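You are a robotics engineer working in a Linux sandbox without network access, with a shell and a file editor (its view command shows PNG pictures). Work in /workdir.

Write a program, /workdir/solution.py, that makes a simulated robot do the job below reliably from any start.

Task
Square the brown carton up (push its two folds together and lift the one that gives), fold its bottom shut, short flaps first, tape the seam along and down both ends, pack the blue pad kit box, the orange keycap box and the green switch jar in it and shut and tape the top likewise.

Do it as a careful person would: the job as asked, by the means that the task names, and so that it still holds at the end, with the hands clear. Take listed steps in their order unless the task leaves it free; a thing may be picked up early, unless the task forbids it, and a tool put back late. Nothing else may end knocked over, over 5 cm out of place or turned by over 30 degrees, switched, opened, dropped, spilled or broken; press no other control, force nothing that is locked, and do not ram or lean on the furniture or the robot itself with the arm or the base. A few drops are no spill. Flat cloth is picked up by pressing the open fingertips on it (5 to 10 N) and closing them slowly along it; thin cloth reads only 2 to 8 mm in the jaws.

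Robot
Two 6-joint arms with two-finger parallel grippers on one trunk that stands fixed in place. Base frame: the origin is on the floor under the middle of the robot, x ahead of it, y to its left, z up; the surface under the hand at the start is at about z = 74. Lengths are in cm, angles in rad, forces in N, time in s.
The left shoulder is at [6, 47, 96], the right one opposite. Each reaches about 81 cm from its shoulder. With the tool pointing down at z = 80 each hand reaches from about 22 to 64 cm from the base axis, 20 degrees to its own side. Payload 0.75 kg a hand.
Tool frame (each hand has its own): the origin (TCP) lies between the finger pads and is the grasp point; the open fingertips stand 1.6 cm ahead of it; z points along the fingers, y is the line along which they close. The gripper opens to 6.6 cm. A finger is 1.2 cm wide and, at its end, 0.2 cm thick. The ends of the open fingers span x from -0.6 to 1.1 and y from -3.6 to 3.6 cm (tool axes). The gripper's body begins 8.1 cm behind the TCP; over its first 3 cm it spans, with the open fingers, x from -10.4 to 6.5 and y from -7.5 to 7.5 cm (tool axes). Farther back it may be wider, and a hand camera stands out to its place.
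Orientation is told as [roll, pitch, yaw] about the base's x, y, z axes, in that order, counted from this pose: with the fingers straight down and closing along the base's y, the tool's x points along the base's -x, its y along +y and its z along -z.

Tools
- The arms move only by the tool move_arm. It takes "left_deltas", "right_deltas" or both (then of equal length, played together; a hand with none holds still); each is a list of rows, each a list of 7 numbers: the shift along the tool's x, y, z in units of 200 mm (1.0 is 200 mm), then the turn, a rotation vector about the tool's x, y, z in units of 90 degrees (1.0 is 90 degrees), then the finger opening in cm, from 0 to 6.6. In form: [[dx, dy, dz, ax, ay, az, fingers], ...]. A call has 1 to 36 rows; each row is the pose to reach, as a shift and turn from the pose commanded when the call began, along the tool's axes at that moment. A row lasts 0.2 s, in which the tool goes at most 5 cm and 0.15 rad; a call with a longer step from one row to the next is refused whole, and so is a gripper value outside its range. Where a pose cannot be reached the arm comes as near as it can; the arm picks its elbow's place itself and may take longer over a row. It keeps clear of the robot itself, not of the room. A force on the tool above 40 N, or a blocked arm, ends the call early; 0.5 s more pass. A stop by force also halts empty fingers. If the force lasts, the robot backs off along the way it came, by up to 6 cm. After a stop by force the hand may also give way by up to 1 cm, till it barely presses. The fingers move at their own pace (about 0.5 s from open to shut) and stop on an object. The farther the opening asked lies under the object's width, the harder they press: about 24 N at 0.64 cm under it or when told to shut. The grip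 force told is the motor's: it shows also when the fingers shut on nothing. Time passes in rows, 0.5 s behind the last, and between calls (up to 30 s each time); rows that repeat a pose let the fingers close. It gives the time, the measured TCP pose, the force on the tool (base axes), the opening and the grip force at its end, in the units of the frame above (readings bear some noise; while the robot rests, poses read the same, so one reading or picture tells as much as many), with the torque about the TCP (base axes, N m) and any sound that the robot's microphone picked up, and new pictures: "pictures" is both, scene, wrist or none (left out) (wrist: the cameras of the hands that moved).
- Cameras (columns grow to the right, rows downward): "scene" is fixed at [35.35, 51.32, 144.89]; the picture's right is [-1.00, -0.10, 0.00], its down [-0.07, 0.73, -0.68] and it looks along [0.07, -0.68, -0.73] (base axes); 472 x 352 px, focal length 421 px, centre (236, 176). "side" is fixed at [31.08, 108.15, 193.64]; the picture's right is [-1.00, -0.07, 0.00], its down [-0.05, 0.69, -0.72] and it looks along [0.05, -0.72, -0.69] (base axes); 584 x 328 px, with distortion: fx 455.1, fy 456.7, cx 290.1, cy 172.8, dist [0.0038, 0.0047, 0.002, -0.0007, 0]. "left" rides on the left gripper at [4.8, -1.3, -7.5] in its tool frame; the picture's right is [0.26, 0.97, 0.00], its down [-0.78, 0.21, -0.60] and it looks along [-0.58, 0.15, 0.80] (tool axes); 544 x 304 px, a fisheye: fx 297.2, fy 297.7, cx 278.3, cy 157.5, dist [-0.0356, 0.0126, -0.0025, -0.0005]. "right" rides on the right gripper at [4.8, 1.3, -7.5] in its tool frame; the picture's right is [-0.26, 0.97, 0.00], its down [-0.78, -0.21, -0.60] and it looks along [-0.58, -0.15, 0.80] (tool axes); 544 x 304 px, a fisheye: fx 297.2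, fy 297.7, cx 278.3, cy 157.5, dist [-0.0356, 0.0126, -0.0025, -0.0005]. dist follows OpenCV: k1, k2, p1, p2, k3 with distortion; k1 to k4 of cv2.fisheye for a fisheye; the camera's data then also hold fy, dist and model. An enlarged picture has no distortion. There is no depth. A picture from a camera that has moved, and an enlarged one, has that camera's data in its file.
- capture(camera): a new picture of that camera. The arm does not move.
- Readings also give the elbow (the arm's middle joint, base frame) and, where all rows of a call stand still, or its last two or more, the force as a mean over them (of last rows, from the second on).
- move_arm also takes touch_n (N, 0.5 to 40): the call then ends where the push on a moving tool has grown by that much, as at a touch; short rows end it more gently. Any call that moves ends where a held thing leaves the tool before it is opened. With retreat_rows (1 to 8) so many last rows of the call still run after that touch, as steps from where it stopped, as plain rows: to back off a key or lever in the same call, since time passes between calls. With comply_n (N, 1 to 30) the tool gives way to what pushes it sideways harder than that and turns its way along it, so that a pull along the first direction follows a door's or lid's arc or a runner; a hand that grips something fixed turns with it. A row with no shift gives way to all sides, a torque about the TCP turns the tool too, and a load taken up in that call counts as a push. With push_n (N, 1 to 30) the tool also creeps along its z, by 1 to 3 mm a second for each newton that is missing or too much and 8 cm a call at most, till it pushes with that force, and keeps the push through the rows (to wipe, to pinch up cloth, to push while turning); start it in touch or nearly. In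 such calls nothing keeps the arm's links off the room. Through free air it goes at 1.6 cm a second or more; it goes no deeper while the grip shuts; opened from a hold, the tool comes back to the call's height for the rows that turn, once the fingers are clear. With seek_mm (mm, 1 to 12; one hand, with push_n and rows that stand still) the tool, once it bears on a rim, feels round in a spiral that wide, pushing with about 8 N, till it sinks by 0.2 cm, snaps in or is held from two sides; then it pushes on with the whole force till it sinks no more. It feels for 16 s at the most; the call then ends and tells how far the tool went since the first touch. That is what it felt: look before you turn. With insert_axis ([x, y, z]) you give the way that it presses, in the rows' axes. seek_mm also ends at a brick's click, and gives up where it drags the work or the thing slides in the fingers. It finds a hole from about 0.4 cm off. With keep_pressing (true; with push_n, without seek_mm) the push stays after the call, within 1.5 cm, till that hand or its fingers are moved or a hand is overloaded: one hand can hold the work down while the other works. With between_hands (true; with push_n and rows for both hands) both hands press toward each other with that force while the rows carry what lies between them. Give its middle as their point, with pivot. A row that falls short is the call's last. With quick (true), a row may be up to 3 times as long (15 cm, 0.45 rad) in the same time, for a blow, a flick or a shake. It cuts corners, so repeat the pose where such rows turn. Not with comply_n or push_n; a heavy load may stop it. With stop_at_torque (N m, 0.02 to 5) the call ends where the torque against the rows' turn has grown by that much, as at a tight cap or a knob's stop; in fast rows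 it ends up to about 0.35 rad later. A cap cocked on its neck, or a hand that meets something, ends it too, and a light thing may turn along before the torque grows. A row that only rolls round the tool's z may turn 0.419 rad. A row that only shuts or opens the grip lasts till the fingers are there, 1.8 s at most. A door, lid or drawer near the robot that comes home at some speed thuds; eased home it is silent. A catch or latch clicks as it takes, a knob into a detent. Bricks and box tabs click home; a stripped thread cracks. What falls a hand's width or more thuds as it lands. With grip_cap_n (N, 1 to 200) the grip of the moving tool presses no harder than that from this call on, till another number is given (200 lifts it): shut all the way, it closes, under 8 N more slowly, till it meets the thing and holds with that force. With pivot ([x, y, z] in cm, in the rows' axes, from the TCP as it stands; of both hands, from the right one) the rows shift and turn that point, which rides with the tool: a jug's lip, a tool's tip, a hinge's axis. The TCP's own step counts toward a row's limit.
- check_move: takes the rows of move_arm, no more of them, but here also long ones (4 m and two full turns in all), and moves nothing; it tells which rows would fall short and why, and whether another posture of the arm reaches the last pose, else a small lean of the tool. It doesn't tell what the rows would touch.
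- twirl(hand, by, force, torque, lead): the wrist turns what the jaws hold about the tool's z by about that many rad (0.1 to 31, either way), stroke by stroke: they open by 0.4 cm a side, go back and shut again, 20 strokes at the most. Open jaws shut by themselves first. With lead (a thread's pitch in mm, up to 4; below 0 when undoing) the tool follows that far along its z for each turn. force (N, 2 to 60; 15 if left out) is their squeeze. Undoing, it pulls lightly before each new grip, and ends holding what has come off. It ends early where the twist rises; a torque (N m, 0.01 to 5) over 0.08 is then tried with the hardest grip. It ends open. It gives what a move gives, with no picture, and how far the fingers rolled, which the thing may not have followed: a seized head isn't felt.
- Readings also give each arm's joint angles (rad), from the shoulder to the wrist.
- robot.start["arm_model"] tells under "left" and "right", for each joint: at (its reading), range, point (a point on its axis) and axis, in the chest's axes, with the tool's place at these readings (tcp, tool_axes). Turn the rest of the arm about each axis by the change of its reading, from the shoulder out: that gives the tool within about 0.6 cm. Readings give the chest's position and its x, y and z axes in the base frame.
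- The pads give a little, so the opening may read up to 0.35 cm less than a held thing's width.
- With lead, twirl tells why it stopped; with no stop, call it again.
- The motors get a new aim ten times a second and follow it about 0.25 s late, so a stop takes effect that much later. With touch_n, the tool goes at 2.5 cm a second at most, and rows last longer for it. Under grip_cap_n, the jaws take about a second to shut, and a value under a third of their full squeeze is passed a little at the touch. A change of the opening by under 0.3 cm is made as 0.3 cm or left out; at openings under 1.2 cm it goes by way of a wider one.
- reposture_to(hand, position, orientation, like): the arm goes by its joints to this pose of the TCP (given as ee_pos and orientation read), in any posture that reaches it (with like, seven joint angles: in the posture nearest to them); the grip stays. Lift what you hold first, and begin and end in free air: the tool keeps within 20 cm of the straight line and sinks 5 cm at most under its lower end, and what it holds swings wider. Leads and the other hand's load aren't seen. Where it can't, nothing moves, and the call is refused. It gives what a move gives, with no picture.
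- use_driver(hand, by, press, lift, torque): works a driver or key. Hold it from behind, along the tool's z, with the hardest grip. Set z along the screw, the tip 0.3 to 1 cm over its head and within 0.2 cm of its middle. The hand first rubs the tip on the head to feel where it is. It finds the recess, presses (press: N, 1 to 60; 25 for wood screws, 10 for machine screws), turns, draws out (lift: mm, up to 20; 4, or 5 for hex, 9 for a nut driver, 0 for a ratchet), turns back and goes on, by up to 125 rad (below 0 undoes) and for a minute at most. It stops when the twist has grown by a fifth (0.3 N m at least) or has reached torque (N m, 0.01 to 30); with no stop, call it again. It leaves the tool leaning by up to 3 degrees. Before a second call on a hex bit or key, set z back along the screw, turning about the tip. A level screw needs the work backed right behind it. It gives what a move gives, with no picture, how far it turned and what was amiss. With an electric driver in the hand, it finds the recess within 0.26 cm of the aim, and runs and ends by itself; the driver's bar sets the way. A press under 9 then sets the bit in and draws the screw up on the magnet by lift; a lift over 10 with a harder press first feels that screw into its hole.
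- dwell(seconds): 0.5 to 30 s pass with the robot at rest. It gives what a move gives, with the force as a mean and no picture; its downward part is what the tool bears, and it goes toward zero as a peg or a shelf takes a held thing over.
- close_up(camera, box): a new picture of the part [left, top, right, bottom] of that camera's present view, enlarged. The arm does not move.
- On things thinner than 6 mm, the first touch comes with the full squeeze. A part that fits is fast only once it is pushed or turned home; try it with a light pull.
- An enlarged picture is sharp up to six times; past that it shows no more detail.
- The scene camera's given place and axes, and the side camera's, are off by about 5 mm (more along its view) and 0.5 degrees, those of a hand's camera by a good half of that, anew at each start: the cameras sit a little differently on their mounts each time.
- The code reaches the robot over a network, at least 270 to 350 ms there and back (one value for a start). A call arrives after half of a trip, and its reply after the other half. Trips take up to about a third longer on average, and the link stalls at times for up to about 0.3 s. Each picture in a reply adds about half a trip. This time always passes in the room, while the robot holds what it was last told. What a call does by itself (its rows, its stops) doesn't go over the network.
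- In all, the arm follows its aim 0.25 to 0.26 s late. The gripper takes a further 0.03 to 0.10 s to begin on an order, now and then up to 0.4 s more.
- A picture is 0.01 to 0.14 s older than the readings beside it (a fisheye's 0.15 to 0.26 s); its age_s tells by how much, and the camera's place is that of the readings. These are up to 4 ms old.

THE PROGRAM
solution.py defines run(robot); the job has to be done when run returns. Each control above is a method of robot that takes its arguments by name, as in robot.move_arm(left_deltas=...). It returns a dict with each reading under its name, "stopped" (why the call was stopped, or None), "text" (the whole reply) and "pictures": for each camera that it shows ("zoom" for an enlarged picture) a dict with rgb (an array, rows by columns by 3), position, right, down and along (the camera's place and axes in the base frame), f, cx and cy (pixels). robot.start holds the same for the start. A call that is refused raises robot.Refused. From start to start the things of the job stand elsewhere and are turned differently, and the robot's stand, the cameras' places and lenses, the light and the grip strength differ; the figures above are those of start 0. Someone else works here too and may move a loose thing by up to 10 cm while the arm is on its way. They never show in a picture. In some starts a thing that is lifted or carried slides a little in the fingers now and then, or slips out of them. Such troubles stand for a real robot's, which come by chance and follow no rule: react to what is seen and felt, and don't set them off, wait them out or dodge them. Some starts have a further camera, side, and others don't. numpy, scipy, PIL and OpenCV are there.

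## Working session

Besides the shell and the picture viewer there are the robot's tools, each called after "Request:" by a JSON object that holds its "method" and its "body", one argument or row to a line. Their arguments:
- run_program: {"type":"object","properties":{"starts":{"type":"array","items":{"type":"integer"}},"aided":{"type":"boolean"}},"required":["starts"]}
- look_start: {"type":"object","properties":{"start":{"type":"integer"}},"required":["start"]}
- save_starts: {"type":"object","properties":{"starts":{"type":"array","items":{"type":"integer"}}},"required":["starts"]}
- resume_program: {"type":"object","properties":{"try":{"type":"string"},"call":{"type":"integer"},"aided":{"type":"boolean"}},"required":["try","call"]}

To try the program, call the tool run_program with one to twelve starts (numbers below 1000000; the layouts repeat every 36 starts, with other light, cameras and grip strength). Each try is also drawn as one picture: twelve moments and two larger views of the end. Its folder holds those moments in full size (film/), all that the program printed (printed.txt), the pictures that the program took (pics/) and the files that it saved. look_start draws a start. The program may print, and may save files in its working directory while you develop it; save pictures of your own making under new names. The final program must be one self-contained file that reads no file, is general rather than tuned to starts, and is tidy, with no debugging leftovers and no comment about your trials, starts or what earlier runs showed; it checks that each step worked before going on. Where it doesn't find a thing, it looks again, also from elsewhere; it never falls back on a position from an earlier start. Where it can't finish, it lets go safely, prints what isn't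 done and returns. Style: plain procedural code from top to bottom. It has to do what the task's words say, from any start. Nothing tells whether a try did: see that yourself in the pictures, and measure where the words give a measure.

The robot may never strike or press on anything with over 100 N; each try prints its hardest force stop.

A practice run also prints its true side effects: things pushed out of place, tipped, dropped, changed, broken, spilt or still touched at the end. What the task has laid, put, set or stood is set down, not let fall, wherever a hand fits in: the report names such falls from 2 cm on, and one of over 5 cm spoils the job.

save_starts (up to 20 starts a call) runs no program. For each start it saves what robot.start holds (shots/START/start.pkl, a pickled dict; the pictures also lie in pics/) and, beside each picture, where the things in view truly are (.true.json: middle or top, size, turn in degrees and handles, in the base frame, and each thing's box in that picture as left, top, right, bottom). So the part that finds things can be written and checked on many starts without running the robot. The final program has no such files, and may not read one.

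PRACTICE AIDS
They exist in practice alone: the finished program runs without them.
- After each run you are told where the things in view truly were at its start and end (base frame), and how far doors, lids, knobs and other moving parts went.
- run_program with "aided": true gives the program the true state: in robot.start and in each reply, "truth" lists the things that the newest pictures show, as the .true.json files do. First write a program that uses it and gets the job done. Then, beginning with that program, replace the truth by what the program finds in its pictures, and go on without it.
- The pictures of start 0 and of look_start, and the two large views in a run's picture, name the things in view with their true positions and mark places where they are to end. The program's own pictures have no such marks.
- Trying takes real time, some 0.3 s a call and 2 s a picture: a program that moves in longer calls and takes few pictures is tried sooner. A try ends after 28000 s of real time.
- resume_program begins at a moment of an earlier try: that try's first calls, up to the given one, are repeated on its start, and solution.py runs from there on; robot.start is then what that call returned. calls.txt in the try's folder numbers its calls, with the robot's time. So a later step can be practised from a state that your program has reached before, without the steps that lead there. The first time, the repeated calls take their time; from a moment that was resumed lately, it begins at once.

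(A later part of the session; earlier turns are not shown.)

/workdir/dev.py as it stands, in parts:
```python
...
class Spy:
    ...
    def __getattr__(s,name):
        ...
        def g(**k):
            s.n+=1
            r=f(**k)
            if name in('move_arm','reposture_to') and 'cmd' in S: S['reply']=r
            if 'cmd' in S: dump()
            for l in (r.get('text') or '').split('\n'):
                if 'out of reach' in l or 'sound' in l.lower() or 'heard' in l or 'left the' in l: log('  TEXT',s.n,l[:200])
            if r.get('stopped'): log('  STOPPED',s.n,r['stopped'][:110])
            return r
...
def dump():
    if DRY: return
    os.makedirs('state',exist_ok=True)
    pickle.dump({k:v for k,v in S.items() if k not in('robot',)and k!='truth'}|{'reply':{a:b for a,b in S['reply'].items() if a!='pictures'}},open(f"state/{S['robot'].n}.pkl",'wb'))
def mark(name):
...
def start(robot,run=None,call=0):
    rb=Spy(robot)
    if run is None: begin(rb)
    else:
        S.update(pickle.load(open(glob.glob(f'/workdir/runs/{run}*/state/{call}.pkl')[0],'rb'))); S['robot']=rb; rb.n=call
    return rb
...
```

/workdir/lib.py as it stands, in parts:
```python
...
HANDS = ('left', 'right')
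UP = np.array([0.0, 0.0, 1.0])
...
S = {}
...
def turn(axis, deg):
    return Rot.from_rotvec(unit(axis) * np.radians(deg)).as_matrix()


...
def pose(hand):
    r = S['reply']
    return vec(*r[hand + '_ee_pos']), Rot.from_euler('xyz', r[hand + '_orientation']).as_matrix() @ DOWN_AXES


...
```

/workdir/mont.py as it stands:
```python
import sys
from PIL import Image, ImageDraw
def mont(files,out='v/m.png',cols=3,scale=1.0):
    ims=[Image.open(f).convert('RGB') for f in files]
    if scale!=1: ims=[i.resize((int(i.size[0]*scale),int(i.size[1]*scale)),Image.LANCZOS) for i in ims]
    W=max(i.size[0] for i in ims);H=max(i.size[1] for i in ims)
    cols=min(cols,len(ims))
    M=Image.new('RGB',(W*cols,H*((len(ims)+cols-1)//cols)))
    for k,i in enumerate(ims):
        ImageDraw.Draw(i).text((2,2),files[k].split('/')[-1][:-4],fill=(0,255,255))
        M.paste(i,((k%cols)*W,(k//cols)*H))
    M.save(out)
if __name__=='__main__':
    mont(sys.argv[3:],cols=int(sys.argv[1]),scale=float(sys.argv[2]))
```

```bash
cd /workdir
cat shots/0/pics/000_left.json; echo; python3 - <<'E'
import json,pickle
print(json.load(open('/workdir/shots/0/pics/000_left.true.json'))['things'][:4])
d=pickle.load(open('/workdir/shots/0/start.pkl','rb')); print(d.keys()); print({k:v for k,v in d['pictures']['left'].items() if k!='rgb'})
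import glob
zs=set()
for f in glob.glob('/workdir/shots/*/pics/*.true.json'):
    for t in json.load(open(f))['things']:
        if 'foot_top_z' in t: zs.add((t['name'],tuple(t['size']),tuple(t['foot_top_z'])))
for z in sorted(zs): print(z)
print(sorted(glob.glob('/workdir/shots/*/pics/000_side.png')).__len__())
E
cat rect.py
```

```text
{"position": [22.78, 7.74, 113.82], "right": [-0.2535, 0.9671, 0.0217], "down": [0.7834, 0.1921, 0.591], "along": [0.5674, 0.1669, -0.8064], "f": 297.2, "cx": 278.3, "cy": 157.5, "fy": 297.7, "dist": [-0.0356, 0.0126, -0.0025, -0.0005], "model": "fisheye", "age_s": 0.224}
[{'name': 'brown carton', 'centre': [39.6, -15.0, 74.2], 'size': [22.0, 10.1, 0.4], 'yaw': -97.0, 'tilt': 0, 'foot_top_z': [74.0, 74.3], 'box': [51, -9, 161, 78]}, {'name': 'blue pad kit box', 'centre': [33.4, 8.4, 75.9], 'size': [13.0, 5.4, 3.8], 'yaw': 163.0, 'tilt': 0, 'foot_top_z': [74.0, 77.8], 'box': [195, -15, 289, 94]}, {'name': 'brown carton inside', 'top': [35.2, -14.4, 81.8], 'size': [20.8, 13.8], 'yaw': -97.0}, {'name': 'orange keycap box', 'centre': [45.7, 14.4, 75.3], 'size': [12.0, 4.8, 2.6], 'yaw': -87.0, 'tilt': 0, 'foot_top_z': [74.0, 76.6], 'box': [218, 100, 306, 150]}]
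dict_keys(['stopped', 'text', 'clock', 'left_ee_pos', 'left_orientation', 'left_ft_force', 'left_torque', 'left_opening', 'left_grasp_force', 'left_joint angles', 'left_elbow', 'right_ee_pos', 'right_orientation', 'right_ft_force', 'right_torque', 'right_opening', 'right_grasp_force', 'right_joint angles', 'right_elbow', 'chest position', 'chest axes', 'pictures', 'arm_model'])
{'position': array([ 22.78,   7.74, 113.82]), 'right': array([-0.2535,  0.9671,  0.0217]), 'down': array([0.7834, 0.1921, 0.591 ]), 'along': array([ 0.5674,  0.1669, -0.8064]), 'f': 297.2, 'cx': 278.3, 'cy': 157.5, 'fy': 297.7, 'dist': array([-0.0356,  0.0126, -0.0025, -0.0005]), 'model': 'fisheye', 'age_s': 0.224}
('blue pad kit box', (13.0, 5.4, 3.8), (74.0, 77.8))
('blue plug', (1.6, 0.9, 4.4), (74.0, 74.9))
('brown carton', (22.0, 10.1, 0.4), (74.0, 74.3))
('green plug', (1.0, 1.0, 4.9), (74.0, 75.0))
('green switch jar', (5.0, 5.0, 4.5), (74.0, 78.5))
('leaflet', (42.0, 19.3, 26.5), (74.0, 100.5))
('orange keycap box', (12.0, 4.8, 2.6), (74.0, 76.6))
('red tape gun', (30.7, 12.5, 5.8), (74.0, 79.8))
('second keyboard half', (13.0, 10.0, 4.1), (74.0, 78.1))
('yellow plug', (1.3, 0.8, 4.2), (74.0, 74.8))
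36
import pickle,sys,glob,numpy as np,cv2
from dev import *
d=sorted(glob.glob('runs/*/'))[-1]
G,out=pickle.load(open(d+'o.pkl','rb'))
R=turn(UP,G['yaw']); k=18
for i,z in ((0,79.2),(2,79.2),(0,74.2)):
    c=out[i]
    u,v=np.meshgrid(np.arange(-16,16.4,1/k),np.arange(9,-9,-1/k))
    P=np.stack([u,v,0*u],-1)@R.T+vec(G['centre'][0],G['centre'][1],z)-c['position']
    w=P@c['along']
    im=cv2.remap(c['rgb'],(c['cx']+c['f']*(P@c['right'])/w).astype('f4'),(c['cy']+c['f']*(P@c['down'])/w).astype('f4'),cv2.INTER_LINEAR)
    for a in range(-15,16,5): im[::3,(a+16)*k]=(0,255,255)
    for a in range(-5,6,5): im[(9-a)*k,::3]=(0,255,255)
    Image.fromarray(im).save(d+f's1{i}_r{z}.png')
```

```bash
cd /workdir && cat > calib.py <<'E'
import json,pickle,itertools,numpy as np
from scipy.optimize import least_squares
from lib import *
np.set_printoptions(precision=1,suppress=True,linewidth=200)
def project(c,P):
    d=(np.asarray(P,float)-c['position'])@np.column_stack([c['right'],c['down'],c['along']])
    r=np.hypot(d[:,0],d[:,1])+1e-9
    if c.get('model')=='fisheye':
        t=np.arctan2(r,d[:,2]); k=c['dist']; s=t*(1+k[0]*t**2+k[1]*t**4+k[2]*t**6+k[3]*t**8)/r
    else: s=1/d[:,2]
    return np.column_stack([c['cx']+c['f']*s*d[:,0],c['cy']+c.get('fy',c['f'])*s*d[:,1]])
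def corners(t):
    return np.array(t['centre'])+(np.array(list(itertools.product((-.5,.5),repeat=3)))*t['size'])@turn(UP,t['yaw']).T
def shifted(c,x,p,R):
    M=R@Rot.from_rotvec(np.radians(x[:3])).as_matrix()@R.T
    o=dict(c); o['position']=p+M@(c['position']-p)+x[3:]
    for k in('right','down','along'): o[k]=M@c[k]
    return o
def fit(c,things,p,R):
    T=[t for t in things if t['name'] in('blue pad kit box','orange keycap box','green switch jar','brown carton','leaflet') and 'box' in t and t['name']!='leaflet']
    def res(x):
        o=shifted(c,x,p,R); r=[]
        for t in T:
            u=project(o,corners(t)); r+=list(np.r_[u.min(0),u.max(0)]-t['box'])
        return np.r_[r,x[3:]/1.0,x[:3]/20]
    s=least_squares(res,np.zeros(6),loss='soft_l1')
    return s.x,np.abs(s.fun[:-6]).mean() if T else 0,len(T),np.abs(res(np.zeros(6))[:-6]).mean() if T else 0
if __name__=='__main__':
  for s in range(0,36,2):
    d=pickle.load(open(f'shots/{s}/start.pkl','rb')); S['reply']=d; out=[]
    for h in HANDS:
        x,e,n,e0=fit(d['pictures'][h],json.load(open(f'shots/{s}/pics/000_{h}.true.json'))['things'],*pose(h))
        out+=[h[0],x[:3],x[3:],round(e,1),round(e0,1),n]
    print(s,*out)
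E
python3 calib.py
```

```text
0 l [ 6.8 -1.8 -3.8] [ 0.1  5.2 -1.7] 2.9 13.9 4 r [ -8.3 -24.2   6.7] [ -8.4   8.3 -14.1] 3.8 22.5 2
2 l [ 2.  -1.3 -1.2] [-1.5  0.8 -0.4] 6.0 9.1 4 r [  6.  -16.1  -8.3] [-0.6  3.8 -0.7] 14.6 19.9 3
4 l [-0.3  2.   5.8] [-0.7 -0.1 -0.2] 0.8 12.2 3 r [ -8.6 -12.4   7.7] [ -5.6   4.7 -15.6] 1.7 12.5 2
6 l [ 4.9 -4.4 -3.9] [-1.1  2.  -0.5] 2.8 9.7 4 r [ 27.7 -26.2  21.1] [-9.3 21.7 -5.8] 4.3 17.5 2
8 l [ 7.9  3.9 -1.5] [-0.1  3.8 -0.5] 2.5 10.2 4 r [ 5.9 -7.7 -5.2] [ 0.8  5.7 -3.6] 8.2 18.6 2
10 l [ 1.4 -4.8  1.8] [-2.4  1.4 -1.3] 3.2 4.7 3 r [-8.9 -1.2  3.5] [-0.8  0.2 -5.5] 5.7 16.0 2
12 l [ 4.6 -4.  -0.3] [-0.5  2.5 -0. ] 3.1 10.5 4 r [-5.9 -4.4 17.1] [-14.    0.1  -3.6] 3.8 10.8 3
14 l [4.3 0.8 0.2] [-0.3  2.2  0. ] 3.1 5.5 4 r [ 8.5 -6.4  5.5] [-0.9  6.7  0.3] 12.5 21.6 2
16 l [ 8.9 -1.4  0.6] [-1.3  3.7 -0.4] 3.1 7.8 4 r [  3.4 -18.3  10.2] [-8.1 10.  -9.8] 8.1 15.6 3
18 l [-1.4 -1.7 -4.4] [ 0.1 -0.4 -0.2] 0.7 9.6 3 r [ 17.  -21.1   9.2] [-7.9 14.1 -4.7] 3.7 14.1 2
20 l [ 2.8 -3.  -6.8] [-0.5  1.6 -0.4] 6.8 12.9 4 r [ -2.  -20.    2.8] [ -5.4   7.6 -13.5] 12.0 26.5 2
22 l [ 4.1  4.8 -3.8] [2.6 3.6 0.4] 2.9 12.5 4 r [0.8 1.7 8.4] [-1.4  1.8 -1.6] 6.5 11.9 2
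24 l [  4.3 -33.6  -5.5] [-14.    0.5  -5.6] 12.1 16.8 4 r [-7.7 -6.1  1.5] [-6.1 -0.2 -7.4] 2.8 15.2 2
26 l [ 4.  -1.2 -1.3] [-1.5  1.9  0. ] 2.9 5.0 4 r [ -7.8 -18.8   7. ] [ -8.    4.6 -15. ] 3.0 14.7 2
28 l [ 8.6 -2.5 -3.8] [-2.2  3.4 -1.4] 4.7 12.2 4 r [ -6.7 -15.4   8.2] [ -6.5   5.3 -13.7] 0.9 11.1 2
30 l [ 12.5  39.2 -19.4] [-0.2  0.5 -0.2] 0.4 9.8 1 r [1.6 0.4 4.7] [-0.   4.3 -0.5] 13.1 16.4 3
32 l [ 6.9 -0.3  2.5] [-1.6  3.2 -0.2] 3.1 8.6 4 r [ -2.  -21.9   8.8] [-7.5  7.1 -9.8] 2.7 19.0 2
34 l [ 5.2  0.1 -3.2] [0.4 2.3 1.1] 3.4 6.2 4 r [ 24.1 -19.5  17.7] [-12.1  23.1  -5.3] 5.3 12.5 3
```

```bash
cd /workdir && sed -i "s/'green switch jar','brown carton','leaflet')/'green switch jar')/" calib.py && sed -i "s/for h in HANDS:/for h in ('left',):/; s/range(0,36,2)/range(0,36)/" calib.py && python3 calib.py
```

```text
0 l [-3.2 -1.  -2.1] [ 0.6  0.4 -0.8] 1.0 12.5 3
1 l [-5.7 -3.1 -0.3] [-1.  -0.8 -2.2] 1.6 8.1 3
2 l [-2.6 -0.8 -0.7] [-1.3 -1.  -0.5] 1.4 5.7 3
3 l [-2.6 -8.8  0.2] [-3.8  0.  -1.5] 4.2 7.4 3
4 l [-0.3  2.   5.8] [-0.7 -0.1 -0.2] 0.8 12.2 3
5 l [-0.6 -6.8  2. ] [-1.9  0.2 -1.3] 1.6 5.3 3
6 l [-2.2 -6.5 -2.4] [-1.9 -0.9 -1.2] 1.4 6.7 3
7 l [ -4.9 -13.9  -1.6] [-3.3 -1.3 -2.3] 2.6 12.1 3
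8 l [ 0.5  1.8 -1.3] [-1.   0.3 -0.5] 1.0 9.8 3
9 l [1.5 2.9 0. ] [-0.1 -0.1 -0.1] 1.1 8.3 3
10 l [ 1.4 -4.8  1.8] [-2.4  1.4 -1.3] 3.2 4.7 3
11 l [-3.  -7.1 -2.7] [-4.9 -2.  -0.9] 2.6 10.4 3
12 l [-2.5 -6.4 -0.9] [-1.3 -0.2 -0.8] 2.6 9.3 3
13 l [-1.2 -1.4 -1.1] [-1.9 -0.5 -0. ] 1.6 7.0 3
14 l [ 0.2 -2.   1.7] [-1.2  0.8 -0.6] 1.8 4.2 3
15 l [-4.3 -2.2 -0.3] [-1.2 -1.5 -0.5] 1.2 2.9 3
16 l [-2.8  0.4  0.6] [-0.7 -1.8 -0.3] 1.8 5.7 3
17 l [ 2.  -4.3  2.2] [-2.1 -0.8 -1.3] 2.1 12.2 3
18 l [-1.4 -1.7 -4.4] [ 0.1 -0.4 -0.2] 0.7 9.6 3
19 l [ 4.7  3.7 -5.3] [-0.  -0.2  1.6] 2.1 5.5 3
20 l [-0. -5. -7.] [-1.5  0.  -0.5] 5.7 12.6 3
21 l [-3.9 -3.6  1.7] [-1.5 -2.3 -0. ] 1.0 4.1 3
22 l [-5.4 -1.9 -2. ] [-0.1 -0.  -1.3] 1.3 13.1 3
23 l [ 0.4 -3.2  2.3] [-1.7  1.  -1.5] 2.6 6.9 3
24 l [ -5.5 -18.3   3.1] [-7.7 -2.6 -2. ] 11.0 16.3 3
25 l [ 2.3 -1.8 -3.1] [-1.9 -0.4 -0.7] 1.9 8.0 3
26 l [-3.5 -0.9 -1.4] [-1.4 -1.9 -0.5] 2.1 4.4 3
27 l [2.2 1.4 0.5] [-0.   1.7  0.5] 1.5 5.8 3
28 l [-1.8  0.2 -0.3] [-1.1  0.1 -1. ] 2.4 10.2 3
29 l [-3.6 -6.2 -2.6] [-3.8 -1.5 -1.1] 1.6 6.6 3
30 l [ 12.5  39.2 -19.4] [-0.2  0.5 -0.2] 0.4 9.8 1
31 l [-2.2 -5.2  0.8] [-3.  -1.8 -1.1] 1.4 4.3 3
32 l [-1.1  1.   3.3] [-0.9 -0.7 -0.3] 1.4 7.8 3
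33 l [-2.9 -6.7  1. ] [-1.6 -0.6 -1.7] 0.9 5.7 3
34 l [-4.8 -4.2 -0.8] [-1.8 -1.8 -1.8] 2.4 3.7 3
35 l [-1.  -2.5 -3.5] [-0.6 -1.9 -1.3] 2.2 6.5 3
```

```bash
cd /workdir && python3 - <<'E'
from calib import *
import calib
for mode in ('pin','equi'):
  print(mode)
  for s in range(0,36,3):
    d=pickle.load(open(f'shots/{s}/start.pkl','rb')); S['reply']=d
    c=dict(d['pictures']['left'])
    if mode=='pin': c['model']='p'
    else: c['dist']=np.zeros(4)
    x,e,n,e0=fit(c,json.load(open(f'shots/{s}/pics/000_left.true.json'))['things'],*pose('left'))
    print(s,x,round(e,1),round(e0,1),n)
for s in range(0,36,5):
    d=pickle.load(open(f'shots/{s}/start.pkl','rb')); c=d['pictures']['scene']
    for t in json.load(open(f'shots/{s}/pics/000_scene.true.json'))['things']:
        if t['name'] in('blue pad kit box','green switch jar'):
            u=project(c,corners(t)); print(s,t['name'][:5],np.r_[u.min(0),u.max(0)]-t['box'])
E
```

```text
pin
0 [-3.5  1.8 -3.3  0.4 -0.5  2.7] 2.2 12.0 3
3 [-9.7 -0.3 -7.4 -3.  -4.7  3.7] 3.9 23.1 3
6 [-1.9 -2.3 -4.3 -1.7 -1.6  2.4] 2.9 7.5 3
9 [ 2.1  4.1 -0.2 -0.3 -0.1  2. ] 1.9 10.3 3
12 [-1.6 -3.8 -0.7 -2.2 -0.7  2.5] 4.0 10.2 3
15 [-3.2  3.1 -0.9 -0.5 -1.7  4.3] 4.0 8.9 3
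18 [-0.3  0.6 -5.5 -0.5 -0.6  2.8] 1.3 8.9 3
21 [ 0.5  5.  -0.1  0.6 -0.7  7.9] 4.9 12.4 3
24 [ 2.6 13.9  5.   5.9  2.6 15.2] 14.2 57.1 3
27 [ 0.   4.9 -0.8  0.2  0.1  3.3] 1.5 9.3 3
30 [27.1 17.4  0.4 -0.1  7.1 -0.7] 6.6 190.8 1
33 [-1.4 -3.4  1.2 -2.4 -0.6  2. ] 4.8 10.8 3
equi
0 [-3.2 -0.6 -2.3  0.6  0.3 -0.3] 1.1 12.4 3
3 [-2.5 -8.4  0.6 -3.8  0.  -1.1] 3.9 7.4 3
6 [-1.9 -6.1 -2.7 -1.9 -0.9 -0.8] 1.4 6.4 3
9 [ 1.6  3.   0.  -0.1 -0.   0.2] 1.1 8.4 3
12 [-2.5 -6.2 -1.  -1.3 -0.3 -0.5] 2.6 8.8 3
15 [-4.2 -1.6 -0.4 -1.2 -1.6  0.1] 1.4 3.3 3
18 [-1.3 -1.5 -4.6 -0.  -0.4  0. ] 0.7 9.3 3
21 [-3.7 -2.9  1.6 -1.5 -2.2  0.7] 1.3 4.1 3
24 [ -4.2 -15.9   4.3  -7.1  -2.1  -0.9] 11.2 15.3 3
27 [ 2.2  1.6  0.4 -0.1  1.7  0.7] 1.5 6.0 3
30 [ 14.6  37.7 -18.1  -0.4   1.1  -0.3] 1.0 13.6 1
33 [-2.8 -6.3  1.  -1.7 -0.6 -1.3] 1.1 4.9 3
0 blue  [0.4 2.6 0.4 3.5]
0 green [-1.2 -0.7  2.9  6. ]
5 blue  [-1.9  0.5 -1.3  1.2]
5 green [-5.1 -2.6  2.9  5.6]
10 blue  [-2.6 -6.5 -0.2 -4. ]
10 green [-3.3 -3.8 -0.6 -1.9]
15 blue  [ 2.6 -1.8  2.5 -1.3]
15 green [ 2.  -1.3  4.5 -0.4]
20 blue  [-5.3 -1.3 -0.4 10.2]
20 green [-9.  -3.  -1.2  2.3]
25 blue  [-1.2 -0.  -0.5  0.1]
25 green [-3.1 -2.   2.4  2.4]
30 blue  [-3.4 -5.3 -3.6 -4.2]
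30 green [-7.9 -7.   0.6 -1. ]
35 blue  [-4.5 -1.8 -5.1 -2. ]
35 green [-6.1 -6.2 -2.6  0.2]
```

```bash
cd /workdir && cut -c1-150 runs/015*/log.txt | grep -v "^  [ab] " | tail -32; cut -c1-150 runs/016*/log.txt; python3 mont.py 4 0.55 runs/016*/s0[1-8]*.png
```

```text
  in t=23.3 l p=[38.69  5.75 75.68] err=[0.39 0.1  0.62] F=[-5.3, 7.5, 3.9] o=0.0 g=22.4
  in t=23.3 r p=[ 40.19 -34.61  75.87] err=[ 0.56 -2.    0.36] F=[-12.3, -20.6, 22.3] o=1.37 g=1.2
in: C[38.3, -6.3, 74.2] y-87.0 t0 baB=0 baT=0 baW=178 frB=0 frT=0 leB=0 leT=0 leW=2 riB=-0 riW=2 gun[49.3, -42.0, 76.9] y-10.0 t0 h[[39.8, -42.1, 76.9
  0.8 t=25.4 l p=[38.76  5.67 75.68] err=[0.45 0.51 0.62] F=[-7.8, 14.4, 10.0] o=0.0 g=22.6
  0.8 t=25.4 r p=[ 40.49 -33.68  77.33] err=[ 0.86 -1.27 -0.13] F=[5.4, -6.5, -6.3] o=1.22 g=0.0
: C[38.5, -6.3, 74.6] y-87.0 t2 baB=0 baT=0 baW=178 frB=0 frT=0 leB=0 leT=0 leW=2 riB=-0 riW=2 gun[49.3, -42.0, 76.9] y-10.0 t0 h[[39.8, -42.1, 76.9]]
  1.2 t=26.4 l p=[38.89  5.57 75.68] err=[0.56 0.81 0.62] F=[-11.4, 20.4, 13.2] o=0.0 g=22.8
  1.2 t=26.4 r p=[ 40.43 -33.73  77.29] err=[ 0.82 -1.72 -0.17] F=[-0.2, -11.2, -2.8] o=1.14 g=0.0
: C[38.5, -6.4, 74.6] y-87.0 t2 baB=0 baT=0 baW=178 frB=0 frT=0 leB=0 leT=0 leW=2 riB=-0 riW=2 gun[49.3, -42.0, 76.9] y-10.0 t0 h[[39.8, -42.1, 76.9]]
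  1.6 t=27.5 l p=[39.12  5.45 75.67] err=[0.78 1.09 0.61] F=[-12.1, 22.6, 16.6] o=0.0 g=22.8
  1.6 t=27.5 r p=[ 40.73 -33.8   77.38] err=[ 1.13 -2.19 -0.08] F=[-2.5, -13.9, -1.4] o=1.1 g=0.1
: C[38.8, -6.5, 74.2] y-87.0 t0 baB=0 baT=0 baW=172 frB=0 frT=0 leB=0 leT=0 leW=8 riB=-0 riW=8 gun[49.3, -42.0, 76.9] y-10.0 t0 h[[39.8, -42.1, 76.9]]
  2 t=28.5 l p=[39.26  5.36 75.68] err=[0.9  1.4  0.62] F=[-13.8, 26.1, 16.7] o=0.0 g=22.4
  2 t=28.5 r p=[ 41.01 -33.84  77.42] err=[ 1.43 -2.63 -0.04] F=[-3.3, -17.2, -0.7] o=1.06 g=0.0
: C[39.0, -6.6, 74.2] y-87.0 t0 baB=0 baT=0 baW=172 frB=0 frT=0 leB=0 leT=0 leW=8 riB=-0 riW=8 gun[49.3, -42.0, 76.9] y-10.0 t0 h[[39.8, -42.1, 76.9]]
  2.5 t=29.6 l p=[39.46  5.28 75.67] err=[1.09 1.82 0.61] F=[-14.6, 29.2, 19.4] o=0.0 g=22.5
  2.5 t=29.6 r p=[ 41.29 -33.9   77.41] err=[ 1.72 -3.19 -0.05] F=[-4.1, -20.3, 2.6] o=1.03 g=0.0
: C[39.2, -6.7, 74.2] y-87.0 t0 baB=0 baT=0 baW=172 frB=0 frT=0 leB=0 leT=0 leW=8 riB=-0 riW=8 gun[49.3, -42.0, 76.9] y-10.0 t0 h[[39.8, -42.1, 76.9]]
14: C[39.2, -6.6, 74.2] y-87.0 t0 baB=0 baT=0 baW=167 frB=0 frT=0 leB=0 leT=0 leW=13 riB=-0 riW=13 gun[49.3, -42.0, 76.9] y-10.0 t0 h[[39.8, -42.1, 76
th22: C[39.2, -6.6, 74.2] y-87.0 t0 baT=0 baW=158 frB=0 frT=0 leB=0 leT=0 leW=22 riB=-0 riT=-0 riW=22 gun[49.3, -42.0, 76.9] y-10.0 t0 h[[39.8, -42.1,
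  th22 t=32.5 l p=[39.48  5.44 75.69] err=[1.14 0.98 0.63] F=[3.6, 2.9, 4.4] o=0.0 g=22.4
  th22 t=32.5 r p=[ 41.01 -32.95  80.88] err=[ 1.44 -2.24 -0.05] F=[-0.1, -14.1, -2.5] o=1.14 g=0.0
35: C[39.1, -6.6, 74.2] y-88.0 t0 baB=0 baT=0 baW=144 frB=0 frT=0 leB=0 leT=0 leW=36 riB=-0 riT=-0 riW=36 
50: C[38.8, -6.4, 74.2] y-88.0 t0 baB=0 baT=0 baW=129 frB=0 frT=0 leB=0 leT=0 leW=51 riB=-0 riT=-0 riW=51 
th70: C[38.6, -6.3, 74.3] y-89.0 t1 baB=0 baT=0 baW=109 frB=0 frT=0 leB=0 leT=0 leW=71 riB=-0 riT=-0 riW=71 
  th70 t=39.3 l p=[39.16  5.87 75.7 ] err=[0.87 0.12 0.64] F=[8.2, -6.1, -1.9] o=0.0 g=22.9
  th70 t=39.3 r p=[ 39.81 -23.76  89.51] err=[ 0.5  -0.42  0.1 ] F=[-0.6, -3.4, -2.5] o=1.25 g=0.0
90: C[39.0, -10.3, 74.5] y-88.0 t1 baB=0 baT=0 baW=76 frB=0 frT=0 leB=0 leT=0 leW=104 riB=-0 riT=-0 riW=104 
th100: C[39.5, -13.7, 75.9] y-86.0 t2 baB=0 baT=0 baW=56 frB=0 frT=0 leB=0 leT=0 leW=124 riB=-0 riT=-0 riW=124 
  th100 t=43.9 l p=[39.15  6.12 75.69] err=[0.86 0.37 0.63] F=[3.0, 1.0, -0.2] o=0.0 g=22.8
  th100 t=43.9 r p=[ 40.66 -18.18  89.6 ] err=[ 1.62 -2.57 -0.48] F=[-7.1, -18.4, 1.4] o=1.1 g=0.0
== up after call 32
lean: C[38.4, -5.9, 74.3] y-88.0 t0 baB=0 baT=0 baW=110 frB=0 frT=0 leB=0 leT=0 leW=70 riB=-0 riT=-0 riW=70 
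84: C[38.4, -5.9, 74.3] y-88.0 t1 baB=0 baT=0 baW=96 frB=0 frT=0 leB=0 leT=0 leW=84 riB=-0 riT=-0 riW=84 
  84 t=43.5 l p=[39.13  6.27 75.73] err=[0.85 0.27 0.76] F=[2.0, 0.2, 6.4] o=0.0 g=22.6
  84 t=43.5 r p=[ 39.59 -20.15  90.38] err=[ 0.4  -0.37  0.15] F=[-5.9, -6.5, 0.3] o=1.29 g=0.1
== 84 after call 33
  88 t=45.5 l p=[39.13  6.27 75.73] err=[0.85 0.27 0.76] F=[1.8, -1.8, 5.5] o=0.0 g=22.8
  88 t=45.5 r p=[ 39.6  -18.83  90.34] err=[ 0.45 -0.09  0.54] F=[-5.1, -5.3, 3.9] o=1.29 g=0.3
left gone: C[38.4, -5.9, 74.2] y-88.0 t0 baB=0 baT=0 baW=91 frB=0 frT=0 leB=0 leT=0 leW=89 riB=-0 riT=-0 riW=89 
== left gone after call 36
130: C[37.9, 3.6, 74.2] y-89.0 t0 baB=0 baT=0 baW=142 frB=0 frT=0 leB=0 leT=0 leW=38 riB=-0 riT=-0 riW=38 
  130 t=53.0 r p=[38.98 -8.79 86.58] err=[ 0.18 -0.01  0.08] F=[-5.0, -5.4, 1.2] o=1.29 g=0.1
back: C[37.9, 3.6, 74.2] y-89.0 t0 baB=0 baT=0 baW=142 frB=0 frT=0 leB=0 leT=0 leW=38 riB=-0 riT=-0 riW=38 
  back t=57.8 r p=[ 39.2  -18.42  90.02] err=[ 0.06 -0.01 -0.29] F=[6.4, 5.3, -1.6] o=1.29 g=0.0
free: C[37.9, 3.6, 74.2] y-89.0 t0 baB=0 baT=0 baW=142 frB=0 leB=0 leT=0 leW=38 riB=-0 riT=-0 riW=38 gun[49.3, -42.0, 76.9] y-10.0 t0 h[[39.8, -42.1, 
later: C[37.9, 3.6, 74.2] y-89.0 t0 baB=0 baT=0 baW=142 frB=0 leB=0 leT=0 leW=38 riB=-0 riT=-0 riW=38 gun[49.3, -42.0, 76.9] y-10.0 t0 h[[39.8, -42.1,
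again: C[38.3, 8.0, 74.3] y-90.0 t1 baB=0 baT=0 baW=108 frB=0 frT=0 leB=0 leT=0 leW=72 riB=-0 riT=-0 riW=72 
150: C[39.9, 7.0, 74.2] y-89.0 t0 baB=0 baT=0 baW=45 frB=0 frT=0 leB=0 leT=1 leW=135 riB=-0 riT=-0 riW=135 
  150 t=79.3 r p=[39.65  4.92 85.94] err=[1.33 0.85 3.43] F=[-6.7, -12.8, 20.5] o=1.37 g=2.3
back: C[38.4, 3.1, 74.2] y-88.0 t0 baB=0 baT=0 baW=87 frB=0 frT=0 leB=0 leT=1 leW=93 riB=-0 riT=-0 riW=93 
  back t=85.7 r p=[38.52 -8.74 90.32] err=[-0.03  0.18  0.01] F=[5.7, 6.0, 1.8] o=1.33 g=0.6
free: C[38.4, 3.1, 74.2] y-88.0 t0 baB=0 baT=0 baW=93 frB=0 frT=0 leB=0 leT=1 leW=87 riB=-0 riT=-0 riW=87 
later: C[38.4, 3.1, 74.2] y-88.0 t0 baB=0 baT=0 baW=94 frB=0 frT=0 leB=0 leT=1 leW=86 riB=-0 riT=-0 riW=86 
again: C[38.5, 3.1, 74.2] y-88.0 t0 baB=0 baT=0 baW=88 frB=0 frT=0 leB=0 leT=1 leW=92 riB=-0 riT=-0 riW=92 
165: C[40.6, 8.4, 74.2] y-88.0 t0 baB=0 baT=0 baW=45 frB=0 frT=0 leB=0 leT=2 leW=135 riB=-0 riT=-0 riW=135 
  165 t=105.1 r p=[41.15  6.21 85.88] err=[0. 0. 0.] F=[6.4, 7.4, 1.4] o=1.41 g=3.6
back: C[38.4, 4.4, 74.2] y-88.0 t0 baB=0 baT=0 baW=88 frB=0 frT=0 leB=-0 leT=1 leW=92 riB=-0 riT=-0 riW=92 
  back t=114.9 r p=[39.42 -9.35 91.08] err=[0.18 0.06 0.77] F=[8.3, 7.0, -1.7] o=1.29 g=0.0
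free: C[38.4, 4.4, 74.2] y-88.0 t0 baB=0 baT=0 baW=88 frB=0 frT=0 leB=-0 leT=1 leW=92 riB=-0 riT=-0 riW=92 
later: C[38.4, 4.4, 74.2] y-88.0 t0 baB=0 baT=0 baW=88 frB=0 frT=0 leB=-0 leT=1 leW=92 riB=-0 riT=-0 riW=92 
again: C[38.4, 4.4, 74.2] y-88.0 t0 baB=0 baT=0 baW=88 frB=0 frT=0 leB=-0 leT=1 leW=92 riB=-0 riT=-0 riW=92 
```

View /workdir/v/m.png

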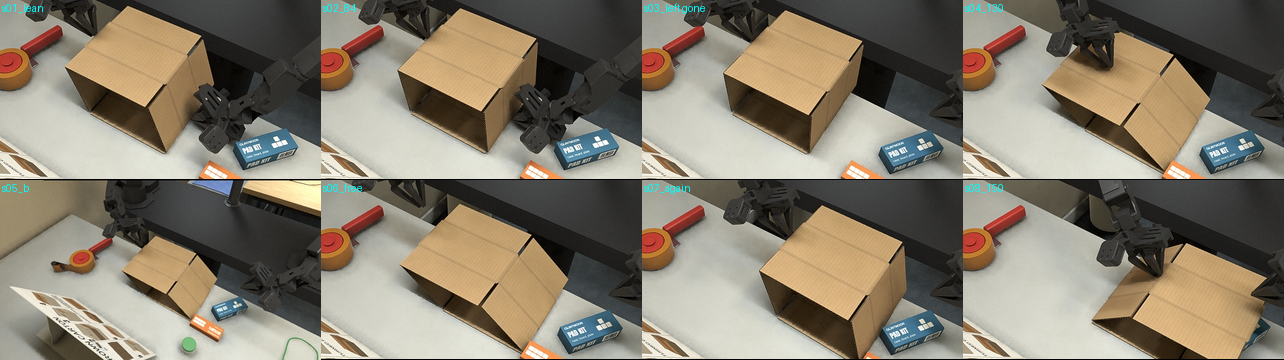

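```bash
cd /workdir && mkdir -p src && cat > src/a_motion.py <<'E'
import cv2
import numpy as np
from scipy.optimize import least_squares
from scipy.spatial.transform import Rotation as Rot

TABLE = 74.0
OPEN = 6.6
HANDS = ('left', 'right')
SIDE = {'left': 1, 'right': -1}
UP = np.array([0.0, 0.0, 1.0])
DOWN_AXES = np.diag([-1.0, 1.0, -1.0])
LAG = np.array([0.0045, 0.007, 0.008, 0.0, 0.002, 0.0])
LOW = np.array([-3.05, -1.815, 0.035, -3.05, 0.0, -3.05])
HIGH = np.array([3.05, 1.22, 3.1, 3.05, 2.2, 3.05])
REACH = 58.5
S = {}


class Failed(Exception):
    """A step that could not be done."""


# ---------------------------------------------------------------- geometry

def vec(*a):
    return np.array(a, float)


def unit(v):
    v = np.asarray(v, float)
    return v / np.linalg.norm(v)


def at(p, z):
    return vec(p[0], p[1], z)


def sin(deg):
    return np.sin(np.radians(deg))


def cos(deg):
    return np.cos(np.radians(deg))


def tan(deg):
    return np.tan(np.radians(deg))


def way(deg):
    return vec(cos(deg), sin(deg), 0)


def heading(v):
    return np.degrees(np.arctan2(v[1], v[0]))


def wrap(deg, period=360):
    return (deg + period / 2) % period - period / 2


def turn(axis, deg):
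    return Rot.from_rotvec(unit(axis) * np.radians(deg)).as_matrix()


def axes(z, x):
    z = unit(z)
    y = unit(np.cross(z, x))
    return np.column_stack([np.cross(y, z), y, z])


def tip(p, r, g=None, y=0.0):
    """The way point that puts the fingers' end, y across from their middle, at p."""
    return p - r @ vec(0.4, y, 1.6), r, g


def blend(a, b, t):
    return a[0] + t * (b[0] - a[0]), a[1] @ Rot.from_rotvec(t * Rot.from_matrix(a[1].T @ b[1]).as_rotvec()).as_matrix()


def gap(a, b):
    return np.linalg.norm(a[0] - b[0]), Rot.from_matrix(a[1].T @ b[1]).magnitude()


# ---------------------------------------------------------------- arms

def shoulder(hand):
    return vec(6, 47 * SIDE[hand], 96)


def forward(hand, q):
    """The tool's pose at these angles of waist, shoulder, elbow, forearm, wrist and tool."""
    base = Rot.from_euler('Z', -SIDE[hand] * q[0])
    fore = base * Rot.from_euler('Y', q[1] + q[2] - np.pi / 2)
    m = (fore * Rot.from_euler('XYX', [-SIDE[hand] * q[3], q[4], -SIDE[hand] * q[5]])).as_matrix()
    upper = (base * Rot.from_euler('Y', q[1] + 0.196)).apply(vec(0, 0, 30.58))
    return shoulder(hand) + upper + fore.apply(vec(30, 0, 0)) + 20 * m[:, 0], np.column_stack([-m[:, 2], m[:, 1], m[:, 0]])


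def stretch(hand, p, r):
    return np.linalg.norm(p - 20 * r[:, 2] - shoulder(hand))


def joints(hand, p, r):
    w = p - 20 * r[:, 2] - shoulder(hand)
    az = np.arctan2(w[1], w[0])
    a, b = 30.58, 30.0
    d = min(np.linalg.norm(w), a + b - 1e-3)
    lean = np.pi / 2 - np.arcsin(unit(w)[2]) - np.arccos((a * a + d * d - b * b) / (2 * a * d))
    bend = np.pi - np.arccos((a * a + b * b - d * d) / (2 * a * b))
    fore = Rot.from_euler('ZY', [az, lean + bend - np.pi / 2]).as_matrix()
    q = Rot.from_matrix(fore.T @ np.column_stack([r[:, 2], r[:, 1], -r[:, 0]])).as_euler('XYX')
    return vec(-SIDE[hand] * az, lean - 0.196, bend + 0.196, -SIDE[hand] * q[0], q[1], -SIDE[hand] * q[2])


def reachable(hand, p, r, margin=0.1):
    q = joints(hand, p, r)
    return stretch(hand, p, r) <= REACH and bool(np.all((q > LOW + margin) & (q < HIGH - margin)))


def pose(hand):
    reply = S['reply']
    return vec(*reply[hand + '_ee_pos']), Rot.from_euler('xyz', reply[hand + '_orientation']).as_matrix() @ DOWN_AXES


def opening(hand):
    return S['reply'][hand + '_opening']


def lead(hand, p, r):
    """The command that brings the soft arm to this pose: each joint is led by the lag of its friction."""
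    q = joints(hand, p, r)
    S['sense'][hand] = np.clip(S['sense'][hand] + (q - joints(hand, *S['aim'][hand])) / 0.003, -1, 1)
    S['aim'][hand] = (p, r)
    a, b = forward(hand, q), forward(hand, q + LAG * S['sense'][hand] + S['bias'][hand])
    S['cmd'][hand] = (p + b[0] - a[0], b[1] @ a[1].T @ r)
    return S['cmd'][hand]


def move(left=None, right=None, step=3.0, spin=0.11, **options):
    """Plays way points (position, axes, opening; None keeps a value) in step; tells why it stopped, if it did."""
    paths = {h: p if isinstance(p, list) else [p] for h, p in zip(HANDS, (left, right)) if p is not None}
    rows = {h: [] for h in paths}
    last = {h: (*S['aim'][h], S['grip'][h]) for h in paths}
    for i in range(max(map(len, paths.values()))):
        goal = {}
        for h, path in paths.items():
            point = (*path[min(i, len(path) - 1)], None)
            goal[h] = tuple(last[h][k] if point[k] is None else point[k] for k in range(3))
        gaps = np.max([gap(last[h], goal[h]) for h in paths], axis=0)
        n = int(max(1, np.ceil(gaps[0] / step - 1e-6), np.ceil(gaps[1] / spin - 1e-6)))
        for h in paths:
            rows[h] += [(*blend(last[h], goal[h], k / n), goal[h][2]) for k in range(1, n + 1)]
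        last = goal
    for i in range(0, max(map(len, rows.values())), 36):
        deltas = {h + '_deltas': [] for h in paths}
        for h in paths:
            p0, r0 = S['cmd'][h]
            for p, r, S['grip'][h] in rows[h][i:i + 36]:
                p, r = lead(h, p, r)
                row = np.r_[r0.T @ (p - p0) / 20, Rot.from_matrix(r0.T @ r).as_rotvec() / (np.pi / 2), S['grip'][h]]
                deltas[h + '_deltas'].append(row.tolist())
        reply = S['reply'] = S['robot'].move_arm(**deltas, **options)
        if reply['stopped'] or 'out of reach' in reply['text']:
            for h in paths:
                S['cmd'][h] = S['aim'][h] = pose(h)
                S['sense'][h] = np.zeros(6)
            return reply['stopped'] or 'out of reach'
    return None


def shifted(hand, by, g=None):
    p, r = S['aim'][hand]
    return p + by, r, g


def fingers(g, hands, **options):
    move(**{h: [(None, None, g)] * 2 for h in hands}, **options)


def wait(seconds):
    while seconds > 0:
        S['reply'] = S['robot'].dwell(seconds=float(np.clip(seconds, 0.5, 30)))
        seconds -= 30


def swing(hand, p, r, g=None):
    """A path through free air on which the joints turn evenly."""
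    a, b = joints(hand, *S['aim'][hand]), joints(hand, p, r)
    return [(*forward(hand, a + t * (b - a)), g) for t in np.linspace(0, 1, 7)[1:]]


def travel(**goals):
    return move(**{h: swing(h, *goal) for h, goal in goals.items()}, step=4, spin=0.13)


def reposture(hand, p, r):
    """Goes by the joints; afterwards the commanded pose is known exactly."""
    q = joints(hand, p, r)
    S['reply'] = S['robot'].reposture_to(hand=hand, position=p.tolist(), like=np.insert(q, 2, 0).tolist(),
                                         orientation=Rot.from_matrix(r @ DOWN_AXES).as_euler('xyz').tolist())
    S['cmd'][hand] = S['aim'][hand] = (p, r)
    S['sense'][hand] = np.zeros(6)
    S['bias'][hand] = vec(0, 0.003, -0.003, 0, 0, 0)


def settle(hands=HANDS):
    """In free air: trims each arm's sag until it rests where it is aimed."""
    for _ in range(3):
        off = [h for h in hands if gap(pose(h), S['aim'][h])[0] > 0.15]
        if not off:
            return
        for h in off:
            miss = np.clip(joints(h, *S['aim'][h]) - joints(h, *pose(h)), -0.015, 0.015) * vec(1, 1, 1, 0, 1, 0)
            back = miss * S['sense'][h] < 0
            S['bias'][h] = np.clip(S['bias'][h] + np.where(back, 0.5, 0.9) * miss, -0.04, 0.04)
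            S['sense'][h] = np.where(back & (abs(miss) > 0.002), np.sign(miss), S['sense'][h])
        move(**{h: (None, None) for h in off})


def held_up(hand):
    """How far the hand is kept above its aim."""
    return pose(hand)[0][2] - S['aim'][hand][0][2]


def bear_down(hands, press):
    """Lowers the hands, from just over a surface, until they are kept up by about press cm."""
    for _ in range(6):
        short = {h: press - held_up(h) for h in hands if abs(press - held_up(h)) > 0.12}
        if not short:
            return
        move(**{h: shifted(h, -d * UP) for h, d in short.items()}, step=0.5)


def begin(robot):
    S.update(robot=robot, reply=robot.start, cmd={}, aim={}, grip={}, sense={}, bias={})
    for h in HANDS:
        S['grip'][h] = float(np.clip(opening(h), 0, OPEN))
        reposture(h, pose(h)[0], DOWN_AXES)
E
cat > src/b_truth.py <<'E'


# ---------------------------------------------------------------- truth stubs (dev)
def things(cams=('side', 'scene')):
    T = {}
    for cam in cams:
        try:
            r = S['robot'].capture(camera=cam)
        except Exception:
            continue
        T.update({t['name']: t for t in r.get('truth') or []})
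    S.setdefault('T', {}).update(T)
    return T


def box_truth(T):
    g = lambda n: T.get('brown carton ' + n)
    us = [s * vec(*g(n)['axis']) for n, s in (('front bottom flap', -1), ('front top flap', 1), ('back bottom flap', 1), ('back top flap', -1)) if g(n)]
    ws = [-vec(*g(n)['axis']) for n in ('left wall', 'back wall', 'right wall') if g(n)]
    u = unit(np.sum(us, 0)); w = unit(ws[0]); n = np.cross(u, w)
    if 'brown carton' in T and g('back wall'): c = (vec(*T['brown carton']['centre']) + vec(*g('back wall')['centre'])) / 2
    elif 'brown carton' in T: c = vec(*T['brown carton']['centre']) + 7.68 * n
    else: c = vec(*g('back wall')['centre']) - 7.68 * n
    return c, u, n, w


def note(name, pic=None, half=22):
    T = things(); s = f"{name}: t={S['reply']['clock']:.0f} "
    try:
        c, u, n, w = box_truth(T); s += f"c={c} az={heading(u):.0f} w={w} "
    except Exception: c = vec(36, -5, 85)
    for k, t in sorted(T.items()):
        if 'now' in t and ('flap' in k and abs(t['now']) > 2 or 'left wall' in k):
            x = k.split()[2:]; s += f"{x[0][:2]}{x[1][0].upper()}={t['now']:.0f} "
    log(s)
    if pic: zoom(name, c + 3 * UP if pic is True else pic, half, 'side')


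def find_flat():
    t = things().get('brown carton') or S['T']['brown carton']
    return at(t['centre'], TABLE), way(t['yaw'])


def find_tube():
    T = things(); c, u, n, w = box_truth(T)
    th = (T.get('brown carton left wall') or T['brown carton right wall'])['now']
    return at(c, TABLE) - 7.5 * cos(th) * u, u, th


def find_standing(near):
    c, u, n, w = box_truth(things())
    return at(c, TABLE), way(heading(near) + wrap(heading(u) - heading(near), 180))


def find_item(name):
    t = things(('side', 'scene', 'left')).get(name) or S['T'][name]
    return at(t['centre'], TABLE), way(t['yaw'])


def find_gun():
    t = things(('right',)).get('red tape gun')
    if t is None:
        travel(right=(vec(30, -45, 108), DOWN_AXES, OPEN))
        t = things(('right',))['red tape gun']
    return at(t['centre'], TABLE), way(t['yaw'])
E
cat > dev.py.new <<'E'
E
rm dev.py.new
cat > src/devhead.py <<'E'
import os, glob, pickle
from PIL import Image
np.set_printoptions(precision=1, suppress=True, linewidth=200)
DEV = {'n': 0, 'log': None, 'cam': {}, 'warn': set()}
def log(*a):
    if DEV['log'] is None: DEV['log'] = open('log.txt', 'w')
    print(*a, file=DEV['log'], flush=True)
def save(pic, name):
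    DEV['n'] += 1
    Image.fromarray(pic['rgb']).save(f"s{DEV['n']:02d}_{str(name).replace(' ','_')}.png")
def zoom(name, p, half=25, cam='side'):
    rb = S['robot']
    if cam not in DEV['cam']: DEV['cam'][cam] = rb.capture(camera=cam)['pictures'][cam]
    c = DEV['cam'][cam]; d = np.asarray(p, float) - c['position']; z = d @ c['along']
    u = np.array([c['cx'] + c['f'] * (d @ c['right']) / z, c['cy'] + c['f'] * (d @ c['down']) / z]); H, W = c['rgb'].shape[:2]
    h = min(half * c['f'] / z, H / 2); w = h * W / H
    u[0] = np.clip(u[0], w, W - w); u[1] = np.clip(u[1], h, H - h)
    save(rb.close_up(camera=cam, box=[int(u[0] - w), int(u[1] - h), int(u[0] + w), int(u[1] + h)])['pictures']['zoom'], name)
def shot(name, cam):
    r = S['robot'].capture(camera=cam); save(r['pictures'][cam], name); return r
def st(name='', hands=HANDS):
    r = S['reply']
    for h in hands:
        p, R = pose(h)
        log(f"  {name} {h[0]} p={p} err={p - S['aim'][h][0]} F={np.round(r[h + '_ft_force'])} o={r[h + '_opening']} g={r[h + '_grasp_force']}")
class Spy:
    def __init__(s, rb): s.rb = rb; s.start = rb.start; s.Refused = rb.Refused; s.n = 0
    def __getattr__(s, name):
        f = getattr(s.rb, name)
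        def g(**k):
            s.n += 1
            r = f(**k)
            for l in (r.get('text') or '').split('\n'):
                if 'out of reach' in l or 'heard' in l or 'left the' in l: log('  TEXT', s.n, l[:160])
            if r.get('stopped'): log('  STOPPED', s.n, r['stopped'][:110])
            return r
        return g
def mark(name):
    os.makedirs('state', exist_ok=True)
    pickle.dump({k: v for k, v in S.items() if k != 'robot'} | {'reply': {a: b for a, b in S['reply'].items() if a != 'pictures'}}, open(f"state/{S['robot'].n}.pkl", 'wb'))
    log(f"== {name} call {S['robot'].n} t={S['reply']['clock']:.0f}")
def start(robot, run=None, call=0):
    rb = Spy(robot)
    if run is None: begin(rb)
    else:
        S.update(pickle.load(open(glob.glob(f'/workdir/runs/{run}*/state/{call}.pkl')[0], 'rb'))); S['robot'] = rb; rb.n = call
    return rb
_lead = lead
def lead(h, p, r):
    q, d = joints(h, p, r), stretch(h, p, r)
    bad = [i for i in range(6) if q[i] < LOW[i] + .05 or q[i] > HIGH[i] - .05] + (['far'] if d > 59.3 else [])
    key = (h, tuple(bad), S['robot'].n)
    if bad and key not in DEV['warn']: DEV['warn'].add(key); log('  LIMIT', S['robot'].n, h, bad, p, np.round(q, 2).tolist(), round(d, 1))
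    return _lead(h, p, r)
E
```

```text
(no output)
```

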